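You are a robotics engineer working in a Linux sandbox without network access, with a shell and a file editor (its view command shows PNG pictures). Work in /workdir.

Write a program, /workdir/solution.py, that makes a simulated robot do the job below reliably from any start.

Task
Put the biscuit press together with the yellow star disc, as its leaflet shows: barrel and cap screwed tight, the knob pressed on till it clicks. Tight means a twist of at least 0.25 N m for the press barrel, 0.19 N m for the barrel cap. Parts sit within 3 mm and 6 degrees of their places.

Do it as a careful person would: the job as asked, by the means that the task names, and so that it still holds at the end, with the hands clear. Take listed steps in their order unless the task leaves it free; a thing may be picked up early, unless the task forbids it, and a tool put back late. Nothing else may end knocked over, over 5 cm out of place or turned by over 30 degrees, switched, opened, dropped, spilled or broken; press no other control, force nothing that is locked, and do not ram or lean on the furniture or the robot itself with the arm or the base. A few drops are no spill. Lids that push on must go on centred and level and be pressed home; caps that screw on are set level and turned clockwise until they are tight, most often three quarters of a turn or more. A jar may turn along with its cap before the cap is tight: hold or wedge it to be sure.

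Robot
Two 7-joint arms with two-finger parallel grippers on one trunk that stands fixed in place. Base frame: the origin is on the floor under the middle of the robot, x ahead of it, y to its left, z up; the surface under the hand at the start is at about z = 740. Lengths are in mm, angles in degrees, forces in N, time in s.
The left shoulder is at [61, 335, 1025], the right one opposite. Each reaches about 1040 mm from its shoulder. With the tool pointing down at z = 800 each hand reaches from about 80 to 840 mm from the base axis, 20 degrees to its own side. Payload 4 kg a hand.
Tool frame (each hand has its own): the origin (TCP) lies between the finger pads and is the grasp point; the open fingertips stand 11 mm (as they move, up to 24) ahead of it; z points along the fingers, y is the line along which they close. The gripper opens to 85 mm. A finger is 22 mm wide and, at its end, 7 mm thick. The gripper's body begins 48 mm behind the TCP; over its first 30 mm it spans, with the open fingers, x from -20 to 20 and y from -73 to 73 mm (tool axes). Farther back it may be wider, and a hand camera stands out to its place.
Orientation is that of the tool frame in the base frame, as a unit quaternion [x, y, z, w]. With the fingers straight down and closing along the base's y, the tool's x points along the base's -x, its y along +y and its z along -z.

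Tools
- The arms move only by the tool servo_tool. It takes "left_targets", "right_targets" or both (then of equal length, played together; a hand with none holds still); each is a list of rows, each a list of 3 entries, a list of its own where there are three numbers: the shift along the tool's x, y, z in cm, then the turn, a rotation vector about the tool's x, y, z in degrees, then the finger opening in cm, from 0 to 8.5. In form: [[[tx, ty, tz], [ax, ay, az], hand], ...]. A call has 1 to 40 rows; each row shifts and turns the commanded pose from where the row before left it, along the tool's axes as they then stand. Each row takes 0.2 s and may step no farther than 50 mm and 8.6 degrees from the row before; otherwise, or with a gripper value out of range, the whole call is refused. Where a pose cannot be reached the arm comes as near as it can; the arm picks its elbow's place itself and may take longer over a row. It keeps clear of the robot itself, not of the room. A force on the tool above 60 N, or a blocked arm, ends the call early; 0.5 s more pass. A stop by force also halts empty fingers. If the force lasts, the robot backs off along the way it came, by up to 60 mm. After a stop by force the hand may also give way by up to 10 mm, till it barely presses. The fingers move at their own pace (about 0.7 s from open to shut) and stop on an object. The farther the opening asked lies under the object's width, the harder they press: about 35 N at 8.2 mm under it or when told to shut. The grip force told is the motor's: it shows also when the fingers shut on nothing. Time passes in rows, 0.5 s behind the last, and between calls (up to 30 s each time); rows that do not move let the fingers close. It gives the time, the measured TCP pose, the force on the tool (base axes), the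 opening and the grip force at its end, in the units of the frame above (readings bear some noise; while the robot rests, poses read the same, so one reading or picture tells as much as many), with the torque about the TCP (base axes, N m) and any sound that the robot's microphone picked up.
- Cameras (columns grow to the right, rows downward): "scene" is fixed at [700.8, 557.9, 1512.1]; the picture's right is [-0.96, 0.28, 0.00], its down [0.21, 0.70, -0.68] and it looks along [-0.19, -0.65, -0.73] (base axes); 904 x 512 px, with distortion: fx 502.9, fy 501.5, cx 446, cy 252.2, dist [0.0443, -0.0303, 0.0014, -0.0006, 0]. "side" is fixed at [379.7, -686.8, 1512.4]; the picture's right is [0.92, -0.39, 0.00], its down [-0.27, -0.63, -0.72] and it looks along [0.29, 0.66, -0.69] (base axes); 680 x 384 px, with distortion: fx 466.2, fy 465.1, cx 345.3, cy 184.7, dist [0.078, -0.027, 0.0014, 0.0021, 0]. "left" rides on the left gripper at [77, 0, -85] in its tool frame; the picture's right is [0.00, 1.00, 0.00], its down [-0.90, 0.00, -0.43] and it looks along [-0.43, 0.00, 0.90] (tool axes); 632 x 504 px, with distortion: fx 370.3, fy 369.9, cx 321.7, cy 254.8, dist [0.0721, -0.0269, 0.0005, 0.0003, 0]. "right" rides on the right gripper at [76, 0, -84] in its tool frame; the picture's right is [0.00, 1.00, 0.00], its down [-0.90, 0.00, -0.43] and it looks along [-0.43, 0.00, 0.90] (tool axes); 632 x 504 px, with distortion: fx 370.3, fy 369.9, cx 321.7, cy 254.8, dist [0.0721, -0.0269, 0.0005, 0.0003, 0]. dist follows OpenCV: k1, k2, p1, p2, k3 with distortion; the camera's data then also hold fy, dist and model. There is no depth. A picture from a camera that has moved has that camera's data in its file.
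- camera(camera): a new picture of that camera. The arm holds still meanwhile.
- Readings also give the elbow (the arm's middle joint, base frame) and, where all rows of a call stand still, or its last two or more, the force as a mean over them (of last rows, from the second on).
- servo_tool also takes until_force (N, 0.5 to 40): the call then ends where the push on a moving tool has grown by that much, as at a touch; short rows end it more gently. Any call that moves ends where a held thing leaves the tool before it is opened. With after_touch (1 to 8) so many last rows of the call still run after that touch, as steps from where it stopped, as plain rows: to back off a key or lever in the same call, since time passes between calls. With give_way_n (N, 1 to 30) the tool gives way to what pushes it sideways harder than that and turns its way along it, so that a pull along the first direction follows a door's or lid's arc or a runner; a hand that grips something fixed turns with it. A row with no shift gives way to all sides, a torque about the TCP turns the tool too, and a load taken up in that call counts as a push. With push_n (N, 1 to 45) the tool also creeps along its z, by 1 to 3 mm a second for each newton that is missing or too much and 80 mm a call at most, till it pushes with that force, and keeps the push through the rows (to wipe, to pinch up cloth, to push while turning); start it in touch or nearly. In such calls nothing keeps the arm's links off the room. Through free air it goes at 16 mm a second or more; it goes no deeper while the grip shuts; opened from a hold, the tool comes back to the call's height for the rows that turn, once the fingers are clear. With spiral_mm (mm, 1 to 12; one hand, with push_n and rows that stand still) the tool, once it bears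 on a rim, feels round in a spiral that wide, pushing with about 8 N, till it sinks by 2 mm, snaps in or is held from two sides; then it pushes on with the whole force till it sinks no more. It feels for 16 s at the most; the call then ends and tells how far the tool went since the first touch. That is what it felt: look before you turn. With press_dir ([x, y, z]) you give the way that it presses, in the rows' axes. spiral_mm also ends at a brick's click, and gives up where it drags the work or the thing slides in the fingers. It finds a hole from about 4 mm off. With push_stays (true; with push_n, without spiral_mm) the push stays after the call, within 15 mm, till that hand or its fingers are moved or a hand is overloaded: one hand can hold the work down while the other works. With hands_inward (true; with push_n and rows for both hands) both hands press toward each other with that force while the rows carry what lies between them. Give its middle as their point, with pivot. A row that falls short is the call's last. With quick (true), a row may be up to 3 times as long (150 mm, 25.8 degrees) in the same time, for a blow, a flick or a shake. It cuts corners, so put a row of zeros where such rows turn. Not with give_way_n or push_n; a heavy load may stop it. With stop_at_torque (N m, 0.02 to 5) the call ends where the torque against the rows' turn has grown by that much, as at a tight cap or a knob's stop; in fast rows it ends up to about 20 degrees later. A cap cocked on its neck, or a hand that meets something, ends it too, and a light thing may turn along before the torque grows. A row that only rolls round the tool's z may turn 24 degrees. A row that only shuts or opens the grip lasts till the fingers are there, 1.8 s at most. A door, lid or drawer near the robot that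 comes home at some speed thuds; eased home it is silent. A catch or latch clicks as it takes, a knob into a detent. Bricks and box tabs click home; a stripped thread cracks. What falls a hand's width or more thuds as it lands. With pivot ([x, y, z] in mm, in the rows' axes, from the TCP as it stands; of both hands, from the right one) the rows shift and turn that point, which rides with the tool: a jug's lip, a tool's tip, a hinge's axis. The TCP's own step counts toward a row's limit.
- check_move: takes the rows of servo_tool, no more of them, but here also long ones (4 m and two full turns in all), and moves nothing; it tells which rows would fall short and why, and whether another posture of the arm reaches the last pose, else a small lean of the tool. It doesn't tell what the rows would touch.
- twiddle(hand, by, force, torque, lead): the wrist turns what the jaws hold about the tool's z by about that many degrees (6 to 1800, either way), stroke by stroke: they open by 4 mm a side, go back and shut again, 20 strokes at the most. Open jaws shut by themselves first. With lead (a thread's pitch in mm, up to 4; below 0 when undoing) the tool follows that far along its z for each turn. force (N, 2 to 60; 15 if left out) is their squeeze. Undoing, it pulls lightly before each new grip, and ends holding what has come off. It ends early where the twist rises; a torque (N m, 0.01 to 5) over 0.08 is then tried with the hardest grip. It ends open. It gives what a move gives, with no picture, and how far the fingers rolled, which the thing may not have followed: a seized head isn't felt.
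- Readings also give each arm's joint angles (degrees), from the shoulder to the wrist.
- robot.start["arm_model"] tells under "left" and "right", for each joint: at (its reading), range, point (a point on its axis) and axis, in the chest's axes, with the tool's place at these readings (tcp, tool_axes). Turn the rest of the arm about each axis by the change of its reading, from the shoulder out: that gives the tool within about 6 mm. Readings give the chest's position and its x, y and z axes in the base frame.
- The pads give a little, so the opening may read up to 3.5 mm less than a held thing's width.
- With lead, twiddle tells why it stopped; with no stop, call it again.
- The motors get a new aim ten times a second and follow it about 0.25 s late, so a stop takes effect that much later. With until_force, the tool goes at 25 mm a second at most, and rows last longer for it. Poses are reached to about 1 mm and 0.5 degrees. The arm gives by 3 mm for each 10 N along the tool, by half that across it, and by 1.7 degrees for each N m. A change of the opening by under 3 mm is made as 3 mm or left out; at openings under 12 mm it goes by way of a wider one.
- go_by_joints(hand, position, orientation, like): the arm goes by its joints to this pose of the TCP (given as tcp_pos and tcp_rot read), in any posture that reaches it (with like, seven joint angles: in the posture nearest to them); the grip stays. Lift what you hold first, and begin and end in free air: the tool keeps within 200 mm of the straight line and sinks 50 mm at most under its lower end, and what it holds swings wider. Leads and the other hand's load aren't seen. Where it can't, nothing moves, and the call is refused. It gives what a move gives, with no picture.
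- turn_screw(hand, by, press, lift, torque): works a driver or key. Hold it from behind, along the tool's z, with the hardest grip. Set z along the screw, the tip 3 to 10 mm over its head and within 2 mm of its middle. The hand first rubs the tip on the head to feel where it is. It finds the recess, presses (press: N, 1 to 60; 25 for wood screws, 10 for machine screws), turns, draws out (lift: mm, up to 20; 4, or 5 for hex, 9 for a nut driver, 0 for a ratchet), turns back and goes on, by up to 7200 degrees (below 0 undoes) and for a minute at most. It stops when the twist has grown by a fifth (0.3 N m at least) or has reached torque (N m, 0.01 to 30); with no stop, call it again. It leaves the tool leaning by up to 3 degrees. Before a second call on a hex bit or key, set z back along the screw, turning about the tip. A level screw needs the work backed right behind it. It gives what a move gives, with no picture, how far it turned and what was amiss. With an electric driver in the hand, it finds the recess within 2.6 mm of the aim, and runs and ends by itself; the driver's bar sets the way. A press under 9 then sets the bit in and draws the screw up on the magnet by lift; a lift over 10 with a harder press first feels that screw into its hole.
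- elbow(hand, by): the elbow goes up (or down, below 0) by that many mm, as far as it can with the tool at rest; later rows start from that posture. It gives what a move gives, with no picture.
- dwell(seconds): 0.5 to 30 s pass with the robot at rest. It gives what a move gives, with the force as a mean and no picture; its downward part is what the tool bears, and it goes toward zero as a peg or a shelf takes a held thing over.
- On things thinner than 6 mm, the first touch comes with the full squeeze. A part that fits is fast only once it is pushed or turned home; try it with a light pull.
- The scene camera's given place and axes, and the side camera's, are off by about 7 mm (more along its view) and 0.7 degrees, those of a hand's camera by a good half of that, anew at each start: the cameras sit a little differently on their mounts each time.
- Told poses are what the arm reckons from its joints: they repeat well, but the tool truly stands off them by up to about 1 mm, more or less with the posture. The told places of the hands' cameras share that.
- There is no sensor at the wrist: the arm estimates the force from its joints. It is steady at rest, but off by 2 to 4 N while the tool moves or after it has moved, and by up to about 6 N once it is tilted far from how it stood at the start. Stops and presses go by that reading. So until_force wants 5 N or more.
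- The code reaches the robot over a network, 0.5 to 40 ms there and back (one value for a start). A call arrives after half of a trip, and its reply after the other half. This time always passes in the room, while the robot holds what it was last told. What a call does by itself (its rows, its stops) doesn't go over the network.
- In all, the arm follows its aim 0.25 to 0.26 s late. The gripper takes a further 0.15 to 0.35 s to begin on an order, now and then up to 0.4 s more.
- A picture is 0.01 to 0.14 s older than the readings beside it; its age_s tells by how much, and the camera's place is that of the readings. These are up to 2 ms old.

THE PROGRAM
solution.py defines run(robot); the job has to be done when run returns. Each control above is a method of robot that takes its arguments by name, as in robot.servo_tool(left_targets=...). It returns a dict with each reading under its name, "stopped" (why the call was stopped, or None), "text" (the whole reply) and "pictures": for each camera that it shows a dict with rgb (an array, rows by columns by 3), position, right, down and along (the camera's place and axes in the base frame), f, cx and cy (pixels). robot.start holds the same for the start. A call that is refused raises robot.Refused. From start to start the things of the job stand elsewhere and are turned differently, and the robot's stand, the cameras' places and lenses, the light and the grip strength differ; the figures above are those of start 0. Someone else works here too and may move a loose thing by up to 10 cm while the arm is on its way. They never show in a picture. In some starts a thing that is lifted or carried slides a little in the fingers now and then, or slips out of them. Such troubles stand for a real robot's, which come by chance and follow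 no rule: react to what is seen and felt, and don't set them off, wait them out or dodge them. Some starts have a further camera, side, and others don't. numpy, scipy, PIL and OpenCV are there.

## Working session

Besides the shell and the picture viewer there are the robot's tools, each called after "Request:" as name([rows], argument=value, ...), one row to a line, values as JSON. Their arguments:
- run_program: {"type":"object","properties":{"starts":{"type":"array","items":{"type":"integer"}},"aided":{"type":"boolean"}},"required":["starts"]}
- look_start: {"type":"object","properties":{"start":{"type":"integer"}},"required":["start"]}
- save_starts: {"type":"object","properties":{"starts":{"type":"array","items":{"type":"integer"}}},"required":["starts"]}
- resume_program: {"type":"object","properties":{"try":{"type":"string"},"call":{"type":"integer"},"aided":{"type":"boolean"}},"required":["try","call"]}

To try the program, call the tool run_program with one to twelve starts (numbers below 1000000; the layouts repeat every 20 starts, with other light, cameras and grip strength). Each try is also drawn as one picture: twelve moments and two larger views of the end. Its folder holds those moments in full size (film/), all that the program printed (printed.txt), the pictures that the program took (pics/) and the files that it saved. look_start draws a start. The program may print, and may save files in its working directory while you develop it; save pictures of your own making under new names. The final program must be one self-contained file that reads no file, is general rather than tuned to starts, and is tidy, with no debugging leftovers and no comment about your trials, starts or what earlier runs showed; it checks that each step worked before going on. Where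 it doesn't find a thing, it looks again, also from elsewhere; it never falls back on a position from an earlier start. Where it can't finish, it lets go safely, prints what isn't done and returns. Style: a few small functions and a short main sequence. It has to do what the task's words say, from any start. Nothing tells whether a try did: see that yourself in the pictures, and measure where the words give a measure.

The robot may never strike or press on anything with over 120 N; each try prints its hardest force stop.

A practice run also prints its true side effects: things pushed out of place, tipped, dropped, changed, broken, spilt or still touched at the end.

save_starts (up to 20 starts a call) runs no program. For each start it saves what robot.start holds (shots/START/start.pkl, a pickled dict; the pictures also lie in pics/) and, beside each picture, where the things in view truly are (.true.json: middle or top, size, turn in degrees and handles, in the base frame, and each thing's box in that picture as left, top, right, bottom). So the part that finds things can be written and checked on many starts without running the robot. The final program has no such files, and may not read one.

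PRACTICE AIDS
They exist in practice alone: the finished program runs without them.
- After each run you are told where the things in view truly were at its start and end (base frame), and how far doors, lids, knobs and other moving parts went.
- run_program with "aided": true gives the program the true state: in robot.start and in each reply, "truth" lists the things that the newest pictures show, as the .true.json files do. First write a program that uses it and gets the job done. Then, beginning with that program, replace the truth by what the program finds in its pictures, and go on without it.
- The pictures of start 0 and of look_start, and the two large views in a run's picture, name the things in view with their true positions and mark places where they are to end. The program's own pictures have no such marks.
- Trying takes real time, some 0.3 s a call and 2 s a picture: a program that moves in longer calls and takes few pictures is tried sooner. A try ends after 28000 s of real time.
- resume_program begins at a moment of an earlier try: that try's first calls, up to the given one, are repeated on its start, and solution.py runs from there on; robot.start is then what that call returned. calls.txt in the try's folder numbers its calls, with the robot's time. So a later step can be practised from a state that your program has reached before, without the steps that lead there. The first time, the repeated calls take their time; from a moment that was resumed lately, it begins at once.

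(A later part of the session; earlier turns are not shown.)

Request:
run_program(starts=[117,118,119,121,122,125], aided=true)

```text
start 117: the program ran to its end; ended at 1063 s after 575 calls; force stops 0; side effects: none; picture: runs/031_start117/film.png
truly, at the start (base frame, mm): biscuit press foot middle [715.0, -80.0, 752.0], turned -99.0 degrees; yellow star disc middle [551.0, -277.0, 761.0], turned 59.0 degrees; press plunger middle [620.0, -69.0, 813.0], turned 171.0 degrees; press barrel middle [496.0, -96.0, 763.0], turned -19.0 degrees; barrel cap middle [544.0, 38.0, 750.0], turned -70.0 degrees; plunger knob middle [542.0, 117.0, 754.0], turned -43.0 degrees; pink flower disc middle [485.0, -237.0, 761.0], turned 59.0 degrees; disc rest middle [551.0, -277.0, 749.0], turned 149.0 degrees; green clover disc middle [618.0, -318.0, 761.0], turned 59.0 degrees; pressing block middle [530.0, 385.0, 752.0], turned 90.0 degrees; pressing block middle [620.0, 385.0, 752.0], turned 90.0 degrees; thrust collar middle [705.0, 385.0, 744.0], turned 90.0 degrees; strainer plate middle [540.0, 490.0, 748.0], turned 90.0 degrees; carton leaflet middle [886.0, 180.0, 873.0], turned 90.0 degrees
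truly, at the end (base frame, mm): biscuit press foot middle [403.0, 40.0, 752.0], turned 40.0 degrees; yellow star disc middle [403.0, 40.0, 754.0], turned 120.0 degrees; press plunger middle [620.0, -69.0, 813.0], turned 171.0 degrees; press barrel middle [346.0, 62.0, 779.0], turned 15.0 degrees; barrel cap middle [544.0, 38.0, 750.0], turned -70.0 degrees; plunger knob middle [542.0, 117.0, 754.0], turned -43.0 degrees; strainer plate middle [540.0, 490.0, 748.0], turned 90.0 degrees; pressing block middle [530.0, 385.0, 752.0], turned 90.0 degrees; pressing block middle [620.0, 385.0, 752.0], turned 90.0 degrees; pressing plate middle [660.0, 490.0, 753.0], turned 90.0 degrees; green clover disc middle [618.0, -318.0, 761.0], turned 59.0 degrees; disc rest middle [551.0, -277.0, 749.0], turned 149.0 degrees; pink flower disc middle [485.0, -237.0, 761.0], turned 59.0 degrees; thrust collar middle [705.0, 385.0, 744.0], turned 90.0 degrees
offset yellow disc [-3.4 -2.2  0. ]
Trouble: the yellow disc was caught 7 mm over its place.
offset barrel [ 5.9 -1.3  0. ]
Trouble: the barrel is not in the press.
Trouble: the barrel is nowhere to be seen.
Trouble: the barrel is nowhere to be seen.
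Trouble: the barrel is nowhere to be seen.
Trouble: the barrel is nowhere to be seen.
Trouble: the barrel is nowhere to be seen.
Trouble: the barrel is nowhere to be seen.
Trouble: the barrel is not seen where it was.
Trouble: the barrel is nowhere to be seen.
Trouble: the barrel is nowhere to be seen.
Not done: barrel, plunger, cap, knob.
t=1063 calls=575 views=134 cpu=271

start 118: the program ran to its end; ended at 625 s after 443 calls; force stops 0; side effects: none; picture: runs/031_start118/film.png
truly, at the start (base frame, mm): biscuit press foot middle [638.0, -70.0, 752.0], turned -174.0 degrees; yellow star disc middle [589.0, -243.0, 761.0], turned 83.0 degrees; press plunger middle [460.0, 161.0, 813.0], turned 159.0 degrees; press barrel middle [525.0, -57.0, 763.0], turned -86.0 degrees; barrel cap middle [711.0, 222.0, 750.0], turned -59.0 degrees; plunger knob middle [514.0, 66.0, 754.0], turned -58.0 degrees; pink flower disc middle [511.0, -234.0, 761.0], turned 83.0 degrees; disc rest middle [589.0, -243.0, 749.0], turned 173.0 degrees; green clover disc middle [666.0, -253.0, 761.0], turned 83.0 degrees; pressing block middle [530.0, 385.0, 752.0], turned 90.0 degrees; pressing block middle [620.0, 385.0, 752.0], turned 90.0 degrees; strainer plate middle [540.0, 490.0, 748.0], turned 90.0 degrees; thrust collar middle [705.0, 385.0, 744.0], turned 90.0 degrees; pressing plate middle [660.0, 490.0, 753.0], turned 90.0 degrees; biscuit press leaflet middle [892.0, -260.0, 873.0], turned -90.0 degrees
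truly, at the end (base frame, mm): biscuit press foot middle [437.0, -3.0, 752.0], turned -162.0 degrees; yellow star disc middle [433.0, -2.0, 760.0], turned -143.0 degrees; press plunger middle [460.0, 161.0, 813.0], turned 159.0 degrees; press barrel middle [525.0, -57.0, 763.0], turned -86.0 degrees; barrel cap middle [711.0, 222.0, 750.0], turned -59.0 degrees; plunger knob middle [514.0, 66.0, 754.0], turned -58.0 degrees; strainer plate middle [540.0, 490.0, 748.0], turned 90.0 degrees; pressing block middle [530.0, 385.0, 752.0], turned 90.0 degrees; pressing block middle [620.0, 385.0, 752.0], turned 90.0 degrees; pressing plate middle [660.0, 490.0, 753.0], turned 90.0 degrees; pink flower disc middle [511.0, -234.0, 761.0], turned 83.0 degrees; thrust collar middle [705.0, 385.0, 744.0], turned 90.0 degrees; disc rest middle [589.0, -243.0, 749.0], turned 173.0 degrees; green clover disc middle [666.0, -253.0, 761.0], turned 83.0 degrees
offset yellow disc [-6.   0.2  0. ]
Trouble: the yellow disc was caught 6 mm over its place.
Trouble: the yellow disc was caught 11 mm over its place.
Trouble: the yellow disc was caught 11 mm over its place.
Trouble: the yellow disc was caught 11 mm over its place.
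Trouble: the yellow disc was caught 11 mm over its place.
Trouble: the yellow disc was caught 6 mm over its place.
Trouble: the yellow disc was caught 6 mm over its place.
Trouble: the yellow disc was caught 6 mm over its place.
Trouble: the yellow disc was caught 6 mm over its place.
Trouble: the yellow disc was caught 6 mm over its place.
Not done: yellow disc, barrel, plunger, cap, knob.
t=625 calls=443 views=41 cpu=41

start 119: the program ran to its end; ended at 631 s after 447 calls; force stops 0; side effects: none; picture: runs/031_start119/film.png
truly, at the start (base frame, mm): biscuit press foot middle [582.0, -17.0, 752.0], turned -180.0 degrees; yellow star disc middle [581.0, -220.0, 761.0], turned 122.0 degrees; press plunger middle [552.0, -100.0, 813.0], turned -84.0 degrees; press barrel middle [638.0, 259.0, 763.0], turned 161.0 degrees; barrel cap middle [433.0, -52.0, 750.0], turned 84.0 degrees; plunger knob middle [589.0, 84.0, 754.0], turned -12.0 degrees; pink flower disc middle [515.0, -261.0, 761.0], turned 122.0 degrees; disc rest middle [581.0, -220.0, 749.0], turned -148.0 degrees; green clover disc middle [647.0, -178.0, 761.0], turned 122.0 degrees; biscuit press leaflet middle [869.0, -229.0, 873.0], turned -92.0 degrees
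truly, at the end (base frame, mm): biscuit press foot middle [468.0, 93.0, 752.0], turned -161.0 degrees; yellow star disc middle [466.0, 93.0, 760.0], turned -167.0 degrees; press plunger middle [552.0, -100.0, 813.0], turned -84.0 degrees; press barrel middle [638.0, 259.0, 763.0], turned 161.0 degrees; barrel cap middle [433.0, -52.0, 750.0], turned 84.0 degrees; plunger knob middle [589.0, 84.0, 754.0], turned -12.0 degrees; pressing block middle [530.0, 435.0, 752.0], turned 90.0 degrees; strainer plate middle [540.0, 540.0, 748.0], turned 90.0 degrees; pressing block middle [620.0, 435.0, 752.0], turned 90.0 degrees; pressing plate middle [660.0, 540.0, 753.0], turned 90.0 degrees; pink flower disc middle [515.0, -261.0, 761.0], turned 122.0 degrees; thrust collar middle [705.0, 435.0, 744.0], turned 90.0 degrees; disc rest middle [581.0, -220.0, 749.0], turned -148.0 degrees
offset yellow disc [-2.8  1.   0. ]
Trouble: the yellow disc was caught 8 mm over its place.
Trouble: the yellow disc was caught 12 mm over its place.
Trouble: the yellow disc was caught 12 mm over its place.
Trouble: the yellow disc was caught 12 mm over its place.
Trouble: the yellow disc was caught 11 mm over its place.
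Trouble: the yellow disc was caught 6 mm over its place.
Trouble: the yellow disc was caught 7 mm over its place.
Trouble: the yellow disc was caught 12 mm over its place.
Trouble: the yellow disc was caught 11 mm over its place.
Trouble: the yellow disc was caught 9 mm over its place.
Not done: yellow disc, barrel, plunger, cap, knob.
t=631 calls=447 views=40 cpu=37

start 121: the program ran to its end; ended at 664 s after 478 calls; force stops 0; side effects: none; picture: runs/031_start121/film.png
truly, at the start (base frame, mm): biscuit press foot middle [612.0, -165.0, 752.0], turned 78.0 degrees; yellow star disc middle [681.0, -310.0, 761.0], turned 81.0 degrees; press plunger middle [687.0, -221.0, 813.0], turned -102.0 degrees; press barrel middle [437.0, -1.0, 763.0], turned 48.0 degrees; barrel cap middle [617.0, -8.0, 750.0], turned -42.0 degrees; plunger knob middle [763.0, -28.0, 754.0], turned 108.0 degrees; pink flower disc middle [604.0, -298.0, 761.0], turned 81.0 degrees; disc rest middle [681.0, -310.0, 749.0], turned 171.0 degrees; green clover disc middle [758.0, -322.0, 761.0], turned 81.0 degrees; pressing block middle [580.0, 335.0, 752.0], turned 90.0 degrees; pressing block middle [670.0, 335.0, 752.0], turned 90.0 degrees
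truly, at the end (base frame, mm): biscuit press foot middle [486.0, -71.0, 752.0], turned 30.0 degrees; yellow star disc middle [488.0, -72.0, 760.0], turned 114.0 degrees; press plunger middle [687.0, -221.0, 813.0], turned -102.0 degrees; press barrel middle [481.0, 68.0, 764.0], turned -43.0 degrees; barrel cap middle [617.0, -8.0, 750.0], turned -42.0 degrees; plunger knob middle [763.0, -28.0, 754.0], turned 108.0 degrees; strainer plate middle [590.0, 440.0, 748.0], turned 90.0 degrees; pressing block middle [580.0, 335.0, 752.0], turned 90.0 degrees; pink flower disc middle [604.0, -298.0, 761.0], turned 81.0 degrees; pressing plate middle [710.0, 440.0, 753.0], turned 90.0 degrees; pressing block middle [670.0, 335.0, 752.0], turned 90.0 degrees; disc rest middle [681.0, -310.0, 749.0], turned 171.0 degrees; green clover disc middle [758.0, -322.0, 761.0], turned 81.0 degrees; thrust collar middle [755.0, 335.0, 744.0], turned 90.0 degrees
Trouble: the barrel is no longer where it was.
offset yellow disc [ 1.5 -2.6  0. ]
Trouble: the yellow disc was caught 8 mm over its place.
Trouble: the yellow disc was caught 10 mm over its place.
Trouble: the yellow disc was caught 9 mm over its place.
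Trouble: the yellow disc was caught 9 mm over its place.
Trouble: the yellow disc was caught 9 mm over its place.
Trouble: the yellow disc was caught 9 mm over its place.
Trouble: the yellow disc was caught 8 mm over its place.
Trouble: the yellow disc was caught 8 mm over its place.
Trouble: the yellow disc was caught 10 mm over its place.
Trouble: the yellow disc was caught 7 mm over its place.
Not done: yellow disc, barrel, plunger, cap, knob.
t=664 calls=478 views=47 cpu=47

start 122: the program ran to its end; ended at 642 s after 451 calls; force stops 0; side effects: none; picture: runs/031_start122/film.png
truly, at the start (base frame, mm): biscuit press foot middle [650.0, 178.0, 752.0], turned -165.0 degrees; yellow star disc middle [588.0, -277.0, 761.0], turned 92.0 degrees; press plunger middle [780.0, -49.0, 813.0], turned -141.0 degrees; press barrel middle [630.0, -71.0, 763.0], turned 177.0 degrees; barrel cap middle [656.0, -180.0, 750.0], turned -167.0 degrees; plunger knob middle [736.0, -206.0, 754.0], turned -171.0 degrees; pink flower disc middle [510.0, -280.0, 761.0], turned 92.0 degrees; pressing block middle [580.0, 335.0, 752.0], turned 90.0 degrees; disc rest middle [588.0, -277.0, 749.0], turned -178.0 degrees; pressing block middle [670.0, 335.0, 752.0], turned 90.0 degrees; strainer plate middle [590.0, 440.0, 748.0], turned 90.0 degrees; green clover disc middle [666.0, -274.0, 761.0], turned 92.0 degrees; pressing plate middle [710.0, 440.0, 753.0], turned 90.0 degrees; thrust collar middle [755.0, 335.0, 744.0], turned 90.0 degrees
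truly, at the end (base frame, mm): biscuit press foot middle [447.0, -47.0, 752.0], turned -156.0 degrees; yellow star disc middle [448.0, -45.0, 760.0], turned 174.0 degrees; press plunger middle [780.0, -49.0, 813.0], turned -141.0 degrees; press barrel middle [630.0, -71.0, 763.0], turned 177.0 degrees; barrel cap middle [656.0, -180.0, 750.0], turned -167.0 degrees; plunger knob middle [736.0, -206.0, 754.0], turned -171.0 degrees; strainer plate middle [590.0, 440.0, 748.0], turned 90.0 degrees; pressing block middle [580.0, 335.0, 752.0], turned 90.0 degrees; pink flower disc middle [510.0, -280.0, 761.0], turned 92.0 degrees; disc rest middle [588.0, -277.0, 749.0], turned -178.0 degrees; pressing plate middle [710.0, 440.0, 753.0], turned 90.0 degrees; pressing block middle [670.0, 335.0, 752.0], turned 90.0 degrees; green clover disc middle [666.0, -274.0, 761.0], turned 92.0 degrees; thrust collar middle [755.0, 335.0, 744.0], turned 90.0 degrees
offset yellow disc [0.4 6.  0. ]
Trouble: the yellow disc was caught 10 mm over its place.
Trouble: the yellow disc was caught 8 mm over its place.
Trouble: the yellow disc was caught 10 mm over its place.
Trouble: the yellow disc was caught 8 mm over its place.
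Trouble: the yellow disc was caught 11 mm over its place.
Trouble: the yellow disc was caught 10 mm over its place.
Trouble: the yellow disc was caught 10 mm over its place.
Trouble: the yellow disc was caught 11 mm over its place.
Trouble: the yellow disc was caught 9 mm over its place.
Trouble: the yellow disc was caught 9 mm over its place.
Not done: yellow disc, barrel, plunger, cap, knob.
t=642 calls=451 views=41 cpu=43

start 125: the program ran to its end; ended at 659 s after 479 calls; force stops 0; side effects: none; picture: runs/031_start125/film.png
truly, at the start (base frame, mm): biscuit press foot middle [638.0, -73.0, 752.0], turned -77.0 degrees; yellow star disc middle [694.0, -295.0, 761.0], turned 78.0 degrees; press plunger middle [778.0, 93.0, 813.0], turned -135.0 degrees; press barrel middle [494.0, -139.0, 763.0], turned -30.0 degrees; barrel cap middle [479.0, -22.0, 750.0], turned -105.0 degrees; plunger knob middle [733.0, -197.0, 754.0], turned -58.0 degrees; pink flower disc middle [618.0, -279.0, 761.0], turned 78.0 degrees; pressing block middle [580.0, 335.0, 752.0], turned 90.0 degrees; disc rest middle [694.0, -295.0, 749.0], turned 168.0 degrees; pressing block middle [670.0, 335.0, 752.0], turned 90.0 degrees; green clover disc middle [770.0, -312.0, 761.0], turned 78.0 degrees; strainer plate middle [590.0, 440.0, 748.0], turned 90.0 degrees; thrust collar middle [755.0, 335.0, 744.0], turned 90.0 degrees; pressing plate middle [710.0, 440.0, 753.0], turned 90.0 degrees
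truly, at the end (base frame, mm): biscuit press foot middle [577.0, 7.0, 752.0], turned -87.0 degrees; yellow star disc middle [578.0, 9.0, 760.0], turned 77.0 degrees; press plunger middle [778.0, 93.0, 813.0], turned -135.0 degrees; press barrel middle [494.0, -139.0, 763.0], turned -30.0 degrees; barrel cap middle [479.0, -22.0, 750.0], turned -105.0 degrees; plunger knob middle [733.0, -197.0, 754.0], turned -58.0 degrees; strainer plate middle [590.0, 440.0, 748.0], turned 90.0 degrees; pressing block middle [580.0, 335.0, 752.0], turned 90.0 degrees; pink flower disc middle [618.0, -279.0, 761.0], turned 78.0 degrees; pressing plate middle [710.0, 440.0, 753.0], turned 90.0 degrees; pressing block middle [670.0, 335.0, 752.0], turned 90.0 degrees; disc rest middle [694.0, -295.0, 749.0], turned 168.0 degrees
Trouble: the foot slipped out of the fingers.
Trouble: the foot is no longer where it was.
offset yellow disc [0.3 6.  0. ]
Trouble: the yellow disc was caught 9 mm over its place.
Trouble: the yellow disc was caught 8 mm over its place.
Trouble: the yellow disc was caught 8 mm over its place.
Trouble: the yellow disc was caught 7 mm over its place.
Trouble: the yellow disc was caught 7 mm over its place.
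Trouble: the yellow disc was caught 10 mm over its place.
Trouble: the yellow disc was caught 9 mm over its place.
Trouble: the yellow disc was caught 9 mm over its place.
Trouble: the yellow disc was caught 9 mm over its place.
Trouble: the yellow disc was caught 9 mm over its place.
Not done: yellow disc, barrel, plunger, cap, knob.
t=659 calls=479 views=50 cpu=41
```

```bash
cd /workdir; wc -l src/*; cat src/10_geometry.py src/20_vision.py
```

```text
  171 src/10_geometry.py
  295 src/20_vision.py
  202 src/30_arm.py
  224 src/40_table.py
  153 src/50_handling.py
  294 src/60_steps.py
 1339 total
"""Puts the biscuit press together: foot, yellow disc, barrel, plunger, cap, knob.

Lengths are in mm and angles in degrees. Poses are given in the base frame, lowered so
that the table is at z = 0. A part's pose is the middle of its underside, z along its axis.
"""
import contextlib
import copy
import functools
import itertools
import operator
import re
from collections import namedtuple

import cv2
import numpy as np
from scipy.ndimage import maximum_filter1d
from scipy.spatial.transform import Rotation

X, Y, UP = np.eye(3)
DOWN = np.diag([-1.0, 1.0, -1.0])


class Trouble(Exception):
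    """A move or a step did not come out as meant."""


# ---------------------------------------------------------------- geometry

def unit(v):
    return v / (np.linalg.norm(v) + 1e-12)


def flat(v):
    return np.asarray(v) * [1, 1, 0]


def spin(rotvec):
    return cv2.Rodrigues(np.radians(np.asarray(rotvec, float)))[0]


def rotvec_of(R):
    return Rotation.from_matrix(R).as_rotvec(degrees=True)


def angle(a, b):
    return np.degrees(np.arctan2(np.linalg.norm(np.cross(a, b)), a @ b))


def swing(a, b):
    """The rotation vector of the shortest turn from direction a to direction b."""
    return unit(np.cross(a, b)) * angle(a, b)


def bearing(v):
    return np.degrees(np.arctan2(v[1], v[0]))


class Pose:
    def __init__(self, p, R=np.eye(3)):
        self.p, self.R, self.axis = np.array(p, float), R, R[:, 2]

    def __matmul__(self, other):
        if isinstance(other, Pose):
            return Pose(self @ other.p, self.R @ other.R)
        return self.p + np.asarray(other) @ self.R.T

    def inv(self):
        return Pose(-self.R.T @ self.p, self.R.T)

    def shifted(self, v):
        return Pose(self.p + v, self.R)

    def turned(self, rotvec, about):
        turn = spin(rotvec)
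        return Pose(about + turn @ (self.p - about), turn @ self.R)


def apart(a, b):
    """How far two poses lie apart; a degree counts as 1.5 mm."""
    return max(np.linalg.norm(a.p - b.p), 1.5 * np.linalg.norm(rotvec_of(a.R.T @ b.R)))


# ---------------------------------------------------------------- the parts

# hue: None for white or clear; pieces: convex bodies of revolution, as (height, radius) rings;
# grip: height at which it is held; over: how far the fingertips pass that point;
# seat: height of its underside in the finished press; rests: (tilt, height) of the ways it can lie.
TEAL, YELLOW, ORANGE = (160, 200), (47, 66), (12, 26)
Part = namedtuple('Part', 'name hue pieces width grip over seat rests')
FOOT = Part('foot', TEAL, (((0, 28.75), (24.4, 28.75)),), 57.6, 12, 8, 0, ((0, 0),))
DISC = Part('yellow disc', YELLOW, (((0, 23.55), (4.4, 23.55)),), 46.3, 3.2, 2, 12, ((0, 19), (0, 0)))
BARREL = Part('barrel', None, (((0, 22.4), (1.2, 23.4), (113.8, 23.4), (115, 22.4)),),
              46.5, 102, 10, 17, ((90, 23.4), (0, 0)))
PLUNGER = Part('plunger', None, (((0, 19.7), (9.7, 19.7)), ((10, 5), (136, 5)), ((136, 3.8), (147, 3.8))),
               10, 131, 8, 17, ((0, 0), (96.5, 20.5)))
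CAP = Part('cap', TEAL, (((0, 28.4), (12.6, 28.4), (14, 27)), ((14, 10), (20, 10))),
           56.8, 7, 5, 122, ((0, 0), (180, 20), (90, 28.4)))
KNOB = Part('knob', ORANGE, (((0, 12), (14, 12)), ((11, 12), (16, 17.8), (23, 18), (27.2, 14.8), (28.5, 7))),
            35.6, 21, 10, 154, ((0, 0), (180, 28.5), (71, 11.3), (90, 18)))
PARTS = (FOOT, DISC, BARREL, PLUNGER, CAP, KNOB)
END_FOR_END = Pose(UP * 115, spin(X * 180))


def height_of(part):
    return part.pieces[-1][-1][0]


def radius_of(part):
    return max(r for piece in part.pieces for _, r in piece)


def middle_of(part, pose):
    return pose @ (UP * height_of(part) / 2)


def rings(piece, count=64):
    a = np.arange(count) * 2 * np.pi / count
    return np.concatenate([np.c_[r * np.cos(a), r * np.sin(a), np.full(count, z)] for z, r in piece])


@functools.cache
def body_of(part):
    """Points all over the part, about a centimetre apart."""
    levels = []
    for heights, radii in (np.transpose(piece) for piece in part.pieces):
        for z in np.linspace(heights[0], heights[-1], int(np.ptp(heights) / 12) + 2):
            levels.append((z, np.interp(z, heights, radii)))
    return rings(levels + [(height_of(part), radius_of(part) / 8)], 16)


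def fingertip(opening):
    """How far the fingertips stand ahead of the TCP."""
    return np.interp(opening, [10, 36, 47, 58, 85], [24.2, 22.9, 21.5, 19.4, 11])


def hand_boxes(opening):
    """The hand as boxes (low corner, high corner) in the tool frame; the four finger boxes come first."""
    y, z = opening / 2, fingertip(opening)
    finger = [((-11, y, z - 14), (11, y + 8, z)), ((-14, y, z - 48), (14, y + 17, z - 14))]
    mirrored = [((a[0], -b[1], a[2]), (b[0], -a[1], b[2])) for a, b in finger]
    knuckle = max(y + 31, 58)
    return np.array(finger + mirrored + [
        ((-20, y, -95), (20, knuckle, z - 42)), ((-20, -knuckle, -95), (20, -y, z - 42)),
        ((-20, -50, -100), (20, 50, -48)), ((-54, -20, -120), (0, 20, -82)),
        ((-44, -44, -350), (44, 44, -100)), ((35, -48, -170), (80, 48, -135)),
        ((70, -15, -115), (102, 15, -83))], float)


def corners(boxes):
    pick = np.array(list(itertools.product((False, True), repeat=3)))
    return np.where(pick, boxes[..., 1:, :], boxes[..., :1, :]).reshape(-1, 3)


def gap(boxes, tool, points):
    """The least distance between boxes that ride on the tool and points in the room."""
    local = (points[np.hypot(*(points - tool.p).T[:2]) < 320] - tool.p) @ tool.R
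    out = np.maximum(boxes[:, :1] - local, local - boxes[:, 1:]).clip(0)
    return np.sqrt((out ** 2).sum(2).min(initial=1e4))


def overreach(boxes, tool):
    """How far the hand stands into the back of the table, where the leaflets lean."""
    x, _, z = (tool @ corners(boxes)).T
    return np.max((x - 0.3 * z - 745)[z < 290], initial=0)


def hand_turn(yaw, lean=0):
    """The tool's orientation: fingers down, leaned about the closing line, then turned about the vertical."""
    return spin(UP * yaw) @ spin(Y * lean) @ DOWN


# ---------------------------------------------------------------- seeing

def sample(image, uv):
    uv = np.atleast_3d(uv.astype(np.float32).T).T
    if not uv.size:
        return np.zeros(uv.shape[:2] + image.shape[2:], image.dtype)
    return cv2.remap(image, uv[..., 0], uv[..., 1], cv2.INTER_LINEAR, borderMode=cv2.BORDER_REPLICATE)


def camera_pose(picture, table):
    axes = np.array([picture['right'], picture['down'], picture['along']]).T
    return Pose(np.array(picture['position']) - UP * table, Rotation.from_matrix(axes).as_matrix())


class View:
    """One picture of a hand camera, with the camera's and the tool's pose."""

    def __init__(self, picture, arm):
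        rgb = picture['rgb'].astype(np.float32)
        pixels = rgb[:300:4, ::4].reshape(-1, 3) + 1
        self.rgb = rgb / np.median(pixels / pixels.mean(1, keepdims=True), axis=0).astype(np.float32)
        self.told = camera_pose(picture, arm.table)
        self.camera, self.tool = self.told @ arm.camera_error, self.told @ arm.mount.inv()
        self.K = np.array([[picture['f'], 0, picture['cx']],
                           [0, picture.get('fy', picture['f']), picture['cy']], [0, 0, 1]])
        self.dist = np.array(picture.get('dist', np.zeros(5)), float)
        self.doubt, self.maps = arm.camera_doubt, {}
        self.clear = np.zeros(rgb.shape[:2], np.uint8)
        self.clear[4:-22, 4:-4] = 1
        for box in hand_boxes(arm.opening)[:6]:
            self.hide(self.tool @ corners(np.maximum(box, [-99, -99, -40])))

    def project(self, points):
        q = (points - self.camera.p) @ self.camera.R
        x, y = np.moveaxis(q[..., :2] / np.maximum(q[..., 2:], 1), -1, 0).clip(-1.3, 1.3)
        k1, k2, p1, p2, k3 = self.dist
        r = x * x + y * y
        grow = 1 + r * (k1 + r * (k2 + r * k3))
        xy = np.stack([x * grow + 2 * p1 * x * y + p2 * (r + 2 * x * x),
                       y * grow + 2 * p2 * x * y + p1 * (r + 2 * y * y)], -1)
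        return xy * self.K.diagonal()[:2] + self.K[:2, 2]

    def on_level(self, uv, z):
        """Where the ray through a pixel meets the height z."""
        ray = self.camera.R @ np.append(cv2.undistortPoints(uv.reshape(1, 1, 2), self.K, self.dist), 1)
        return self.camera.p + ray * (z - self.camera.p[2]) / ray[2]

    def hide(self, points):
        """Marks the picture as blocked by the convex body with these corners."""
        hull = cv2.convexHull(self.project(points).round().astype(np.int32))
        cv2.fillConvexPoly(self.clear, hull, 0)

    def behind(self, things):
        """This view, blocked by the given (part, pose) pairs."""
        view = copy.copy(self)
        view.clear = self.clear.copy()
        for part, pose in things:
            for piece in part.pieces:
                view.hide(pose @ rings([(z, r + 1.5) for z, r in piece], 24))
        return view

    def shows(self, uv):
        return sample(self.clear, uv).reshape(uv.shape[:-1]) > 0

    def likeness(self, hue):
        """How much each pixel looks like a part of this hue (strong colours drift in bright light), or like a pale one."""
        if hue not in self.maps:
            rgb = cv2.GaussianBlur(self.rgb, (0, 0), 0.7)
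            low, high = rgb.min(2), rgb.max(2)
            if hue is None:
                self.maps[hue] = np.log(low + 20)
            else:
                hues = cv2.cvtColor(rgb, cv2.COLOR_RGB2HSV)[..., 0]
                strength = (high - low) / (high + 25)
                off = hues - hues.clip(hue[0], hue[1] + 50 * (strength - 0.45).clip(0, 0.15))
                self.maps[hue] = np.minimum(strength, 0.5) * np.exp(-0.5 * (off / 6) ** 2)
        return self.maps[hue]

    def from_above(self, image, z):
        """An image of this view, laid onto the grid of table spots at height z."""
        uv = self.project(SPOTS + UP * z)
        return sample(image, uv), self.shows(uv)


CELL = 4
SPOTS = np.stack(np.meshgrid(np.arange(240, 880, CELL), np.arange(-560, 480, CELL), [0], indexing='ij'), -1)[:, :, 0]
Sight = namedtuple('Sight', 'pose score share')
score_of = operator.attrgetter('score')


def outline(view, part, pose, spacing=2.5):
    """Points of the part's silhouette (part frame) and their outward normals in the picture."""
    hulls = []
    for piece in part.pieces:
        points = rings(piece)
        uv = view.project(pose @ points).astype(np.float32)
        order = cv2.convexHull(uv, returnPoints=False)[:, 0]
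        step = np.roll(uv[order], -1, 0) - uv[order]
        length = np.linalg.norm(step, axis=1) + 1e-6
        hulls.append((points[order], uv[order], step, length, step[:, ::-1] * [1, -1] / length[:, None]))
    found = []
    for points, uv, step, length, normal in hulls:
        ends = np.cumsum(length)
        along = np.arange(0, ends[-1], spacing)
        i = np.searchsorted(ends, along)
        part_way = (1 - (ends[i] - along) / length[i])[:, None]
        at = uv[i] + step[i] * part_way
        free = np.ones(len(at), bool)
        for _, other, _, _, out in hulls:
            if other is not uv:
                free &= (at @ out.T - (other * out).sum(1)).max(1) > 2
        on_part = points[i] + (np.roll(points, -1, 0) - points)[i] * part_way
        found.append(np.c_[on_part, normal[i]][free])
    found = np.concatenate(found)
    return found[:, :3], found[:, 3:]


def edges(view, part, pose, reach):
    """Outline points and normals, the edge found by each, and whether it is seen and whether it is sharp."""
    points, normal = outline(view, part, pose)
    uv = view.project(pose @ points)
    steps = np.arange(-reach - 2.5, reach + 2.6, 0.5)
    lines = uv[:, None] + normal[:, None] * steps[:, None]
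    level = sample(view.likeness(part.hue), lines)
    fall = level[:, 2:-8] - level[:, 8:-2]
    crest = (fall >= maximum_filter1d(fall, 5)) & (fall > np.maximum(0.05, 0.25 * fall.max(1, keepdims=True)))
    crest[:, [0, -1]] = False
    best = np.argmax(crest * np.arange(fall.shape[1]), axis=1)
    each = np.arange(len(best))
    across = sample(view.rgb, lines)[each[:, None], best[:, None] + np.arange(11)]
    across = across - across[:, -2:].mean(1, keepdims=True)
    inner = across[:, :2].mean(1)
    inside = np.einsum('ijk,ik->ij', across, inner) / ((inner ** 2).sum(1, keepdims=True) + 1e-3)
    offset = steps[best + 5] + ((inside.clip(-0.2, 1.2).sum(1) - 5.5) / 2).clip(-1, 1)
    seen = view.shows(uv - normal * 2)
    return points, normal, uv + normal * offset[:, None], seen, seen & crest.any(1)


def misfit(view, pose, points, normal, edge):
    return ((view.project(pose @ points) - edge) * normal).sum(1)


def solve(residuals, x, scale, rounds=3):
    """Robust least squares. x counts in standard deviations and is drawn to zero."""
    for _ in range(rounds):
        r = residuals(x)
        J = np.stack([(residuals(x + step) - r) / 0.01 for step in 0.01 * np.eye(len(x))], 1)
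        weighted = J.T / (1 + (r / scale) ** 2)
        x = x - np.linalg.solve(weighted @ J + np.eye(len(x)), weighted @ r + x)
    return x


def fit(view, part, guess, slack, axes=np.eye(3), reach=5):
    """Fits the part's silhouette. slack: how far it may shift and turn along and about the given axes."""
    slack, x = np.array(slack, float), np.zeros(6)
    pivot = guess @ (UP * part.grip)

    def placed(x):
        return guess.turned(axes @ (x * slack)[3:], pivot).shifted(axes @ (x * slack)[:3])

    for reach in [r for r in (18, 9, 5, 3, 2) if r <= reach]:
        points, normal, edge, seen, sharp = edges(view, part, placed(x), reach)
        if sharp.sum() < 8:
            return Sight(guess, 0, seen.sum() / max(len(seen), 1))
        found = points[sharp], normal[sharp], edge[sharp]
        x = solve(lambda x: misfit(view, placed(x), *found), x, reach / 3)
    good = np.abs(misfit(view, placed(x), *found)) < 1
    plausible = np.exp(-0.3 * max(np.abs(x).max() - 2.5, 0) ** 2)
    return Sight(placed(x), plausible * good.sum() / seen.sum(), seen.mean())


def slide(view, part, guess, radius):
    """Shifts the guess over the table, within radius, to where its outline best meets edges."""
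    if ('slope', part.hue) not in view.maps:
        smooth = cv2.GaussianBlur(view.likeness(part.hue), (0, 0), 1.3)
        view.maps['slope', part.hue] = cv2.merge(np.gradient(smooth)[::-1])
    middle = middle_of(part, guess)
    scale = view.K[0, 0] / np.linalg.norm(middle - view.camera.p)
    points, normal = outline(view, part, guess, 5 * scale)
    steps = np.linspace(-radius * scale, radius * scale, 2 * int(min(radius * scale / 2, 20)) + 3)
    shifts = np.stack(np.meshgrid(steps, steps), -1).reshape(-1, 2)
    uv = view.project(guess @ points) + shifts[:, None]
    slope = sample(view.maps['slope', part.hue], uv) * view.shows(uv)[..., None]
    outward = -np.einsum('ijk,jk->ij', slope, normal)
    along = np.abs(np.einsum('ijk,jk->ij', slope, normal[:, ::-1] * [1, -1]))
    strength = np.tanh((outward - along).clip(0) / 0.03).sum(1) / max(len(points), 1)
    best = np.argmax(strength)
    return strength[best], guess.shifted(view.on_level(view.project(middle) + shifts[best], middle[2]) - middle)


def has_colour(view, part, pose):
    """Whether the inside of the outline suits the part: its hue or none, and open only in the foot."""
    points, normal = outline(view, part, pose)
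    within = view.project(pose @ points) - 2.5 * normal
    within = within[view.shows(within)]
    if len(within) < 10:
        return False
    if part.hue is None:
        rgb = sample(view.rgb, within)[0]
        return np.percentile(np.ptp(rgb, axis=1) / (rgb.max(1) + 25), 60) < 0.2
    if np.median(sample(view.likeness(part.hue), within)) < (0.28 if part is DISC else 0.22):
        return False
    if part not in (FOOT, CAP):
        return True
    inner, rim = (view.project(pose @ rings([ring])) for ring in ((13, 15), (part.pieces[0][1][0], 26.5)))
    teal = view.likeness(TEAL) * (view.rgb.max(2) + 25)
    inner, rim = (sample(teal, uv)[0][view.shows(uv)] for uv in (inner, rim))
    return min(len(inner), len(rim)) > 20 and (np.mean(inner < 0.5 * np.percentile(rim, 60)) > 0.2) == (part is FOOT)


def in_view(view, part, pose):
    """The share of the part that the picture would show."""
    return view.shows(view.project(pose @ body_of(part))).mean()


def refit(view, part, guess, radius=12):
    """The part resting as in guess, but up to radius away from it."""
    if in_view(view, part, guess) < 0.3:
        return Sight(guess, 0, 0)
    lying = abs(guess.axis[2]) < 0.7
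    slack, near = [10, 10, view.doubt + 0.8, 0, 0, 8 * lying], slide(view, part, guess, radius)[1]
    sight = fit(view, part, near, slack)
    for pose, reach in ((near, 9), (near, 18), (guess, 9)):
        if sight.score < 0.85:
            sight = max(sight, fit(view, part, pose, slack, reach=reach), key=score_of)
    way = middle_of(part, sight.pose) - view.camera.p if view.doubt else UP
    level = sight.pose.shifted(way * (guess.p[2] - sight.pose.p[2]) / way[2])
    return Sight(level, sight.score * has_colour(view, part, sight.pose), sight.share)


def leaning(view, part, guess):
    """The part near the guess, propped up at any slant."""
    tilts = [0 * X] + [spin(UP * yaw) @ X * 22 for yaw in range(0, 360, 90)]
    sight = max((fit(view, part, guess.turned(tilt, middle_of(part, guess)), [10, 10, 10, 15, 15, 15], reach=9)
                 for tilt in tilts), key=score_of)
    grounded = -2.5 < (sight.pose @ body_of(part))[:, 2].min() < 26
    return sight._replace(score=(sight.score - 0.05) * (grounded and has_colour(view, part, sight.pose)))


def at_rest(part, pose):
    """Whether the part lies in one of the ways that it can on a flat top."""
    return any(abs(angle(pose.axis, UP) - tilt) + abs(pose.p[2] - z) < 1 for tilt, z in part.rests)


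def blobs(view, part, count):
    """Spots on the table that stand out in the part's colour, the strongest first."""
    level, shown = view.from_above(view.likeness(part.hue), 15)
    weight = shown.astype(np.float32)
    near, wide = (cv2.GaussianBlur(level * weight, (0, 0), s / CELL) / (cv2.GaussianBlur(weight, (0, 0), s / CELL) + 1e-3)
                  for s in (13, 34))
    rise = (near - wide) * weight
    peak = (rise >= cv2.dilate(rise, np.ones((13, 13)))) & (rise > 0.03)
    return SPOTS[peak][np.argsort(-rise[peak])][:count]


def search(view, part, fallen):
    """All places where this picture seems to show the part at rest, the likeliest first."""
    guesses = []
    for spot, (tilt, z) in itertools.product(blobs(view, part, 6 if part.hue else 14), part.rests):
        lying = 45 < tilt < 135
        back = height_of(part) / 2 if part is not PLUNGER else 5
        tries = []
        for yaw in range(0, 180 if part is BARREL else 360, 12) if lying else [0]:
            R = spin(UP * yaw) @ spin(Y * tilt)
            tries.append(slide(view, part, Pose(spot + UP * z - flat(R[:, 2]) * back, R), 15 + 0.4 * back * lying))
        guesses.append(max(tries, key=lambda t: t[0]))
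    guesses.sort(key=lambda t: -t[0])
    sights = [refit(view, part, pose, 8) for strength, pose in guesses[:2 + 2 * len(part.rests)] if strength > 0.2]
    sights = sorted((s for s in sights if s.share > 0.6), key=score_of, reverse=True)
    sights += [leaning(view, part, s.pose) for s in sights[:3] if fallen and not view.doubt and s.score < 0.9]
    return sorted(sights, key=score_of, reverse=True)


def camera_error_from(sightings):
    """The offset of a camera from its told place that makes all (view, pose) sightings of the foot agree."""
    found = []
    for view, pose in sightings:
        sight = fit(view, FOOT, Pose(pose.p), [10, 10, 10, 0, 0, 0], reach=9)
        points, normal, edge, _, sharp = edges(view, FOOT, sight.pose, 2)
        found.append((copy.copy(view), points[sharp], normal[sharp], edge[sharp]))
    middle = np.median([flat(pose.p) for _, pose in sightings], axis=0)

    def unpack(x):
        return Pose(x[:3] * [4, 4, 7], spin(x[3:6] * 0.4)), Pose(middle + [10 * x[6], 10 * x[7], 0])

    def residuals(x):
        error, foot = unpack(x)
        for view, *_ in found:
            view.camera = view.told @ error
        return np.concatenate([misfit(view, foot, *rest) / 4 for view, *rest in found])

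    x = solve(residuals, solve(residuals, np.zeros(8), 10), 0.2)
    return *unpack(x), 4 * np.percentile(np.abs(residuals(x)), 85)
```

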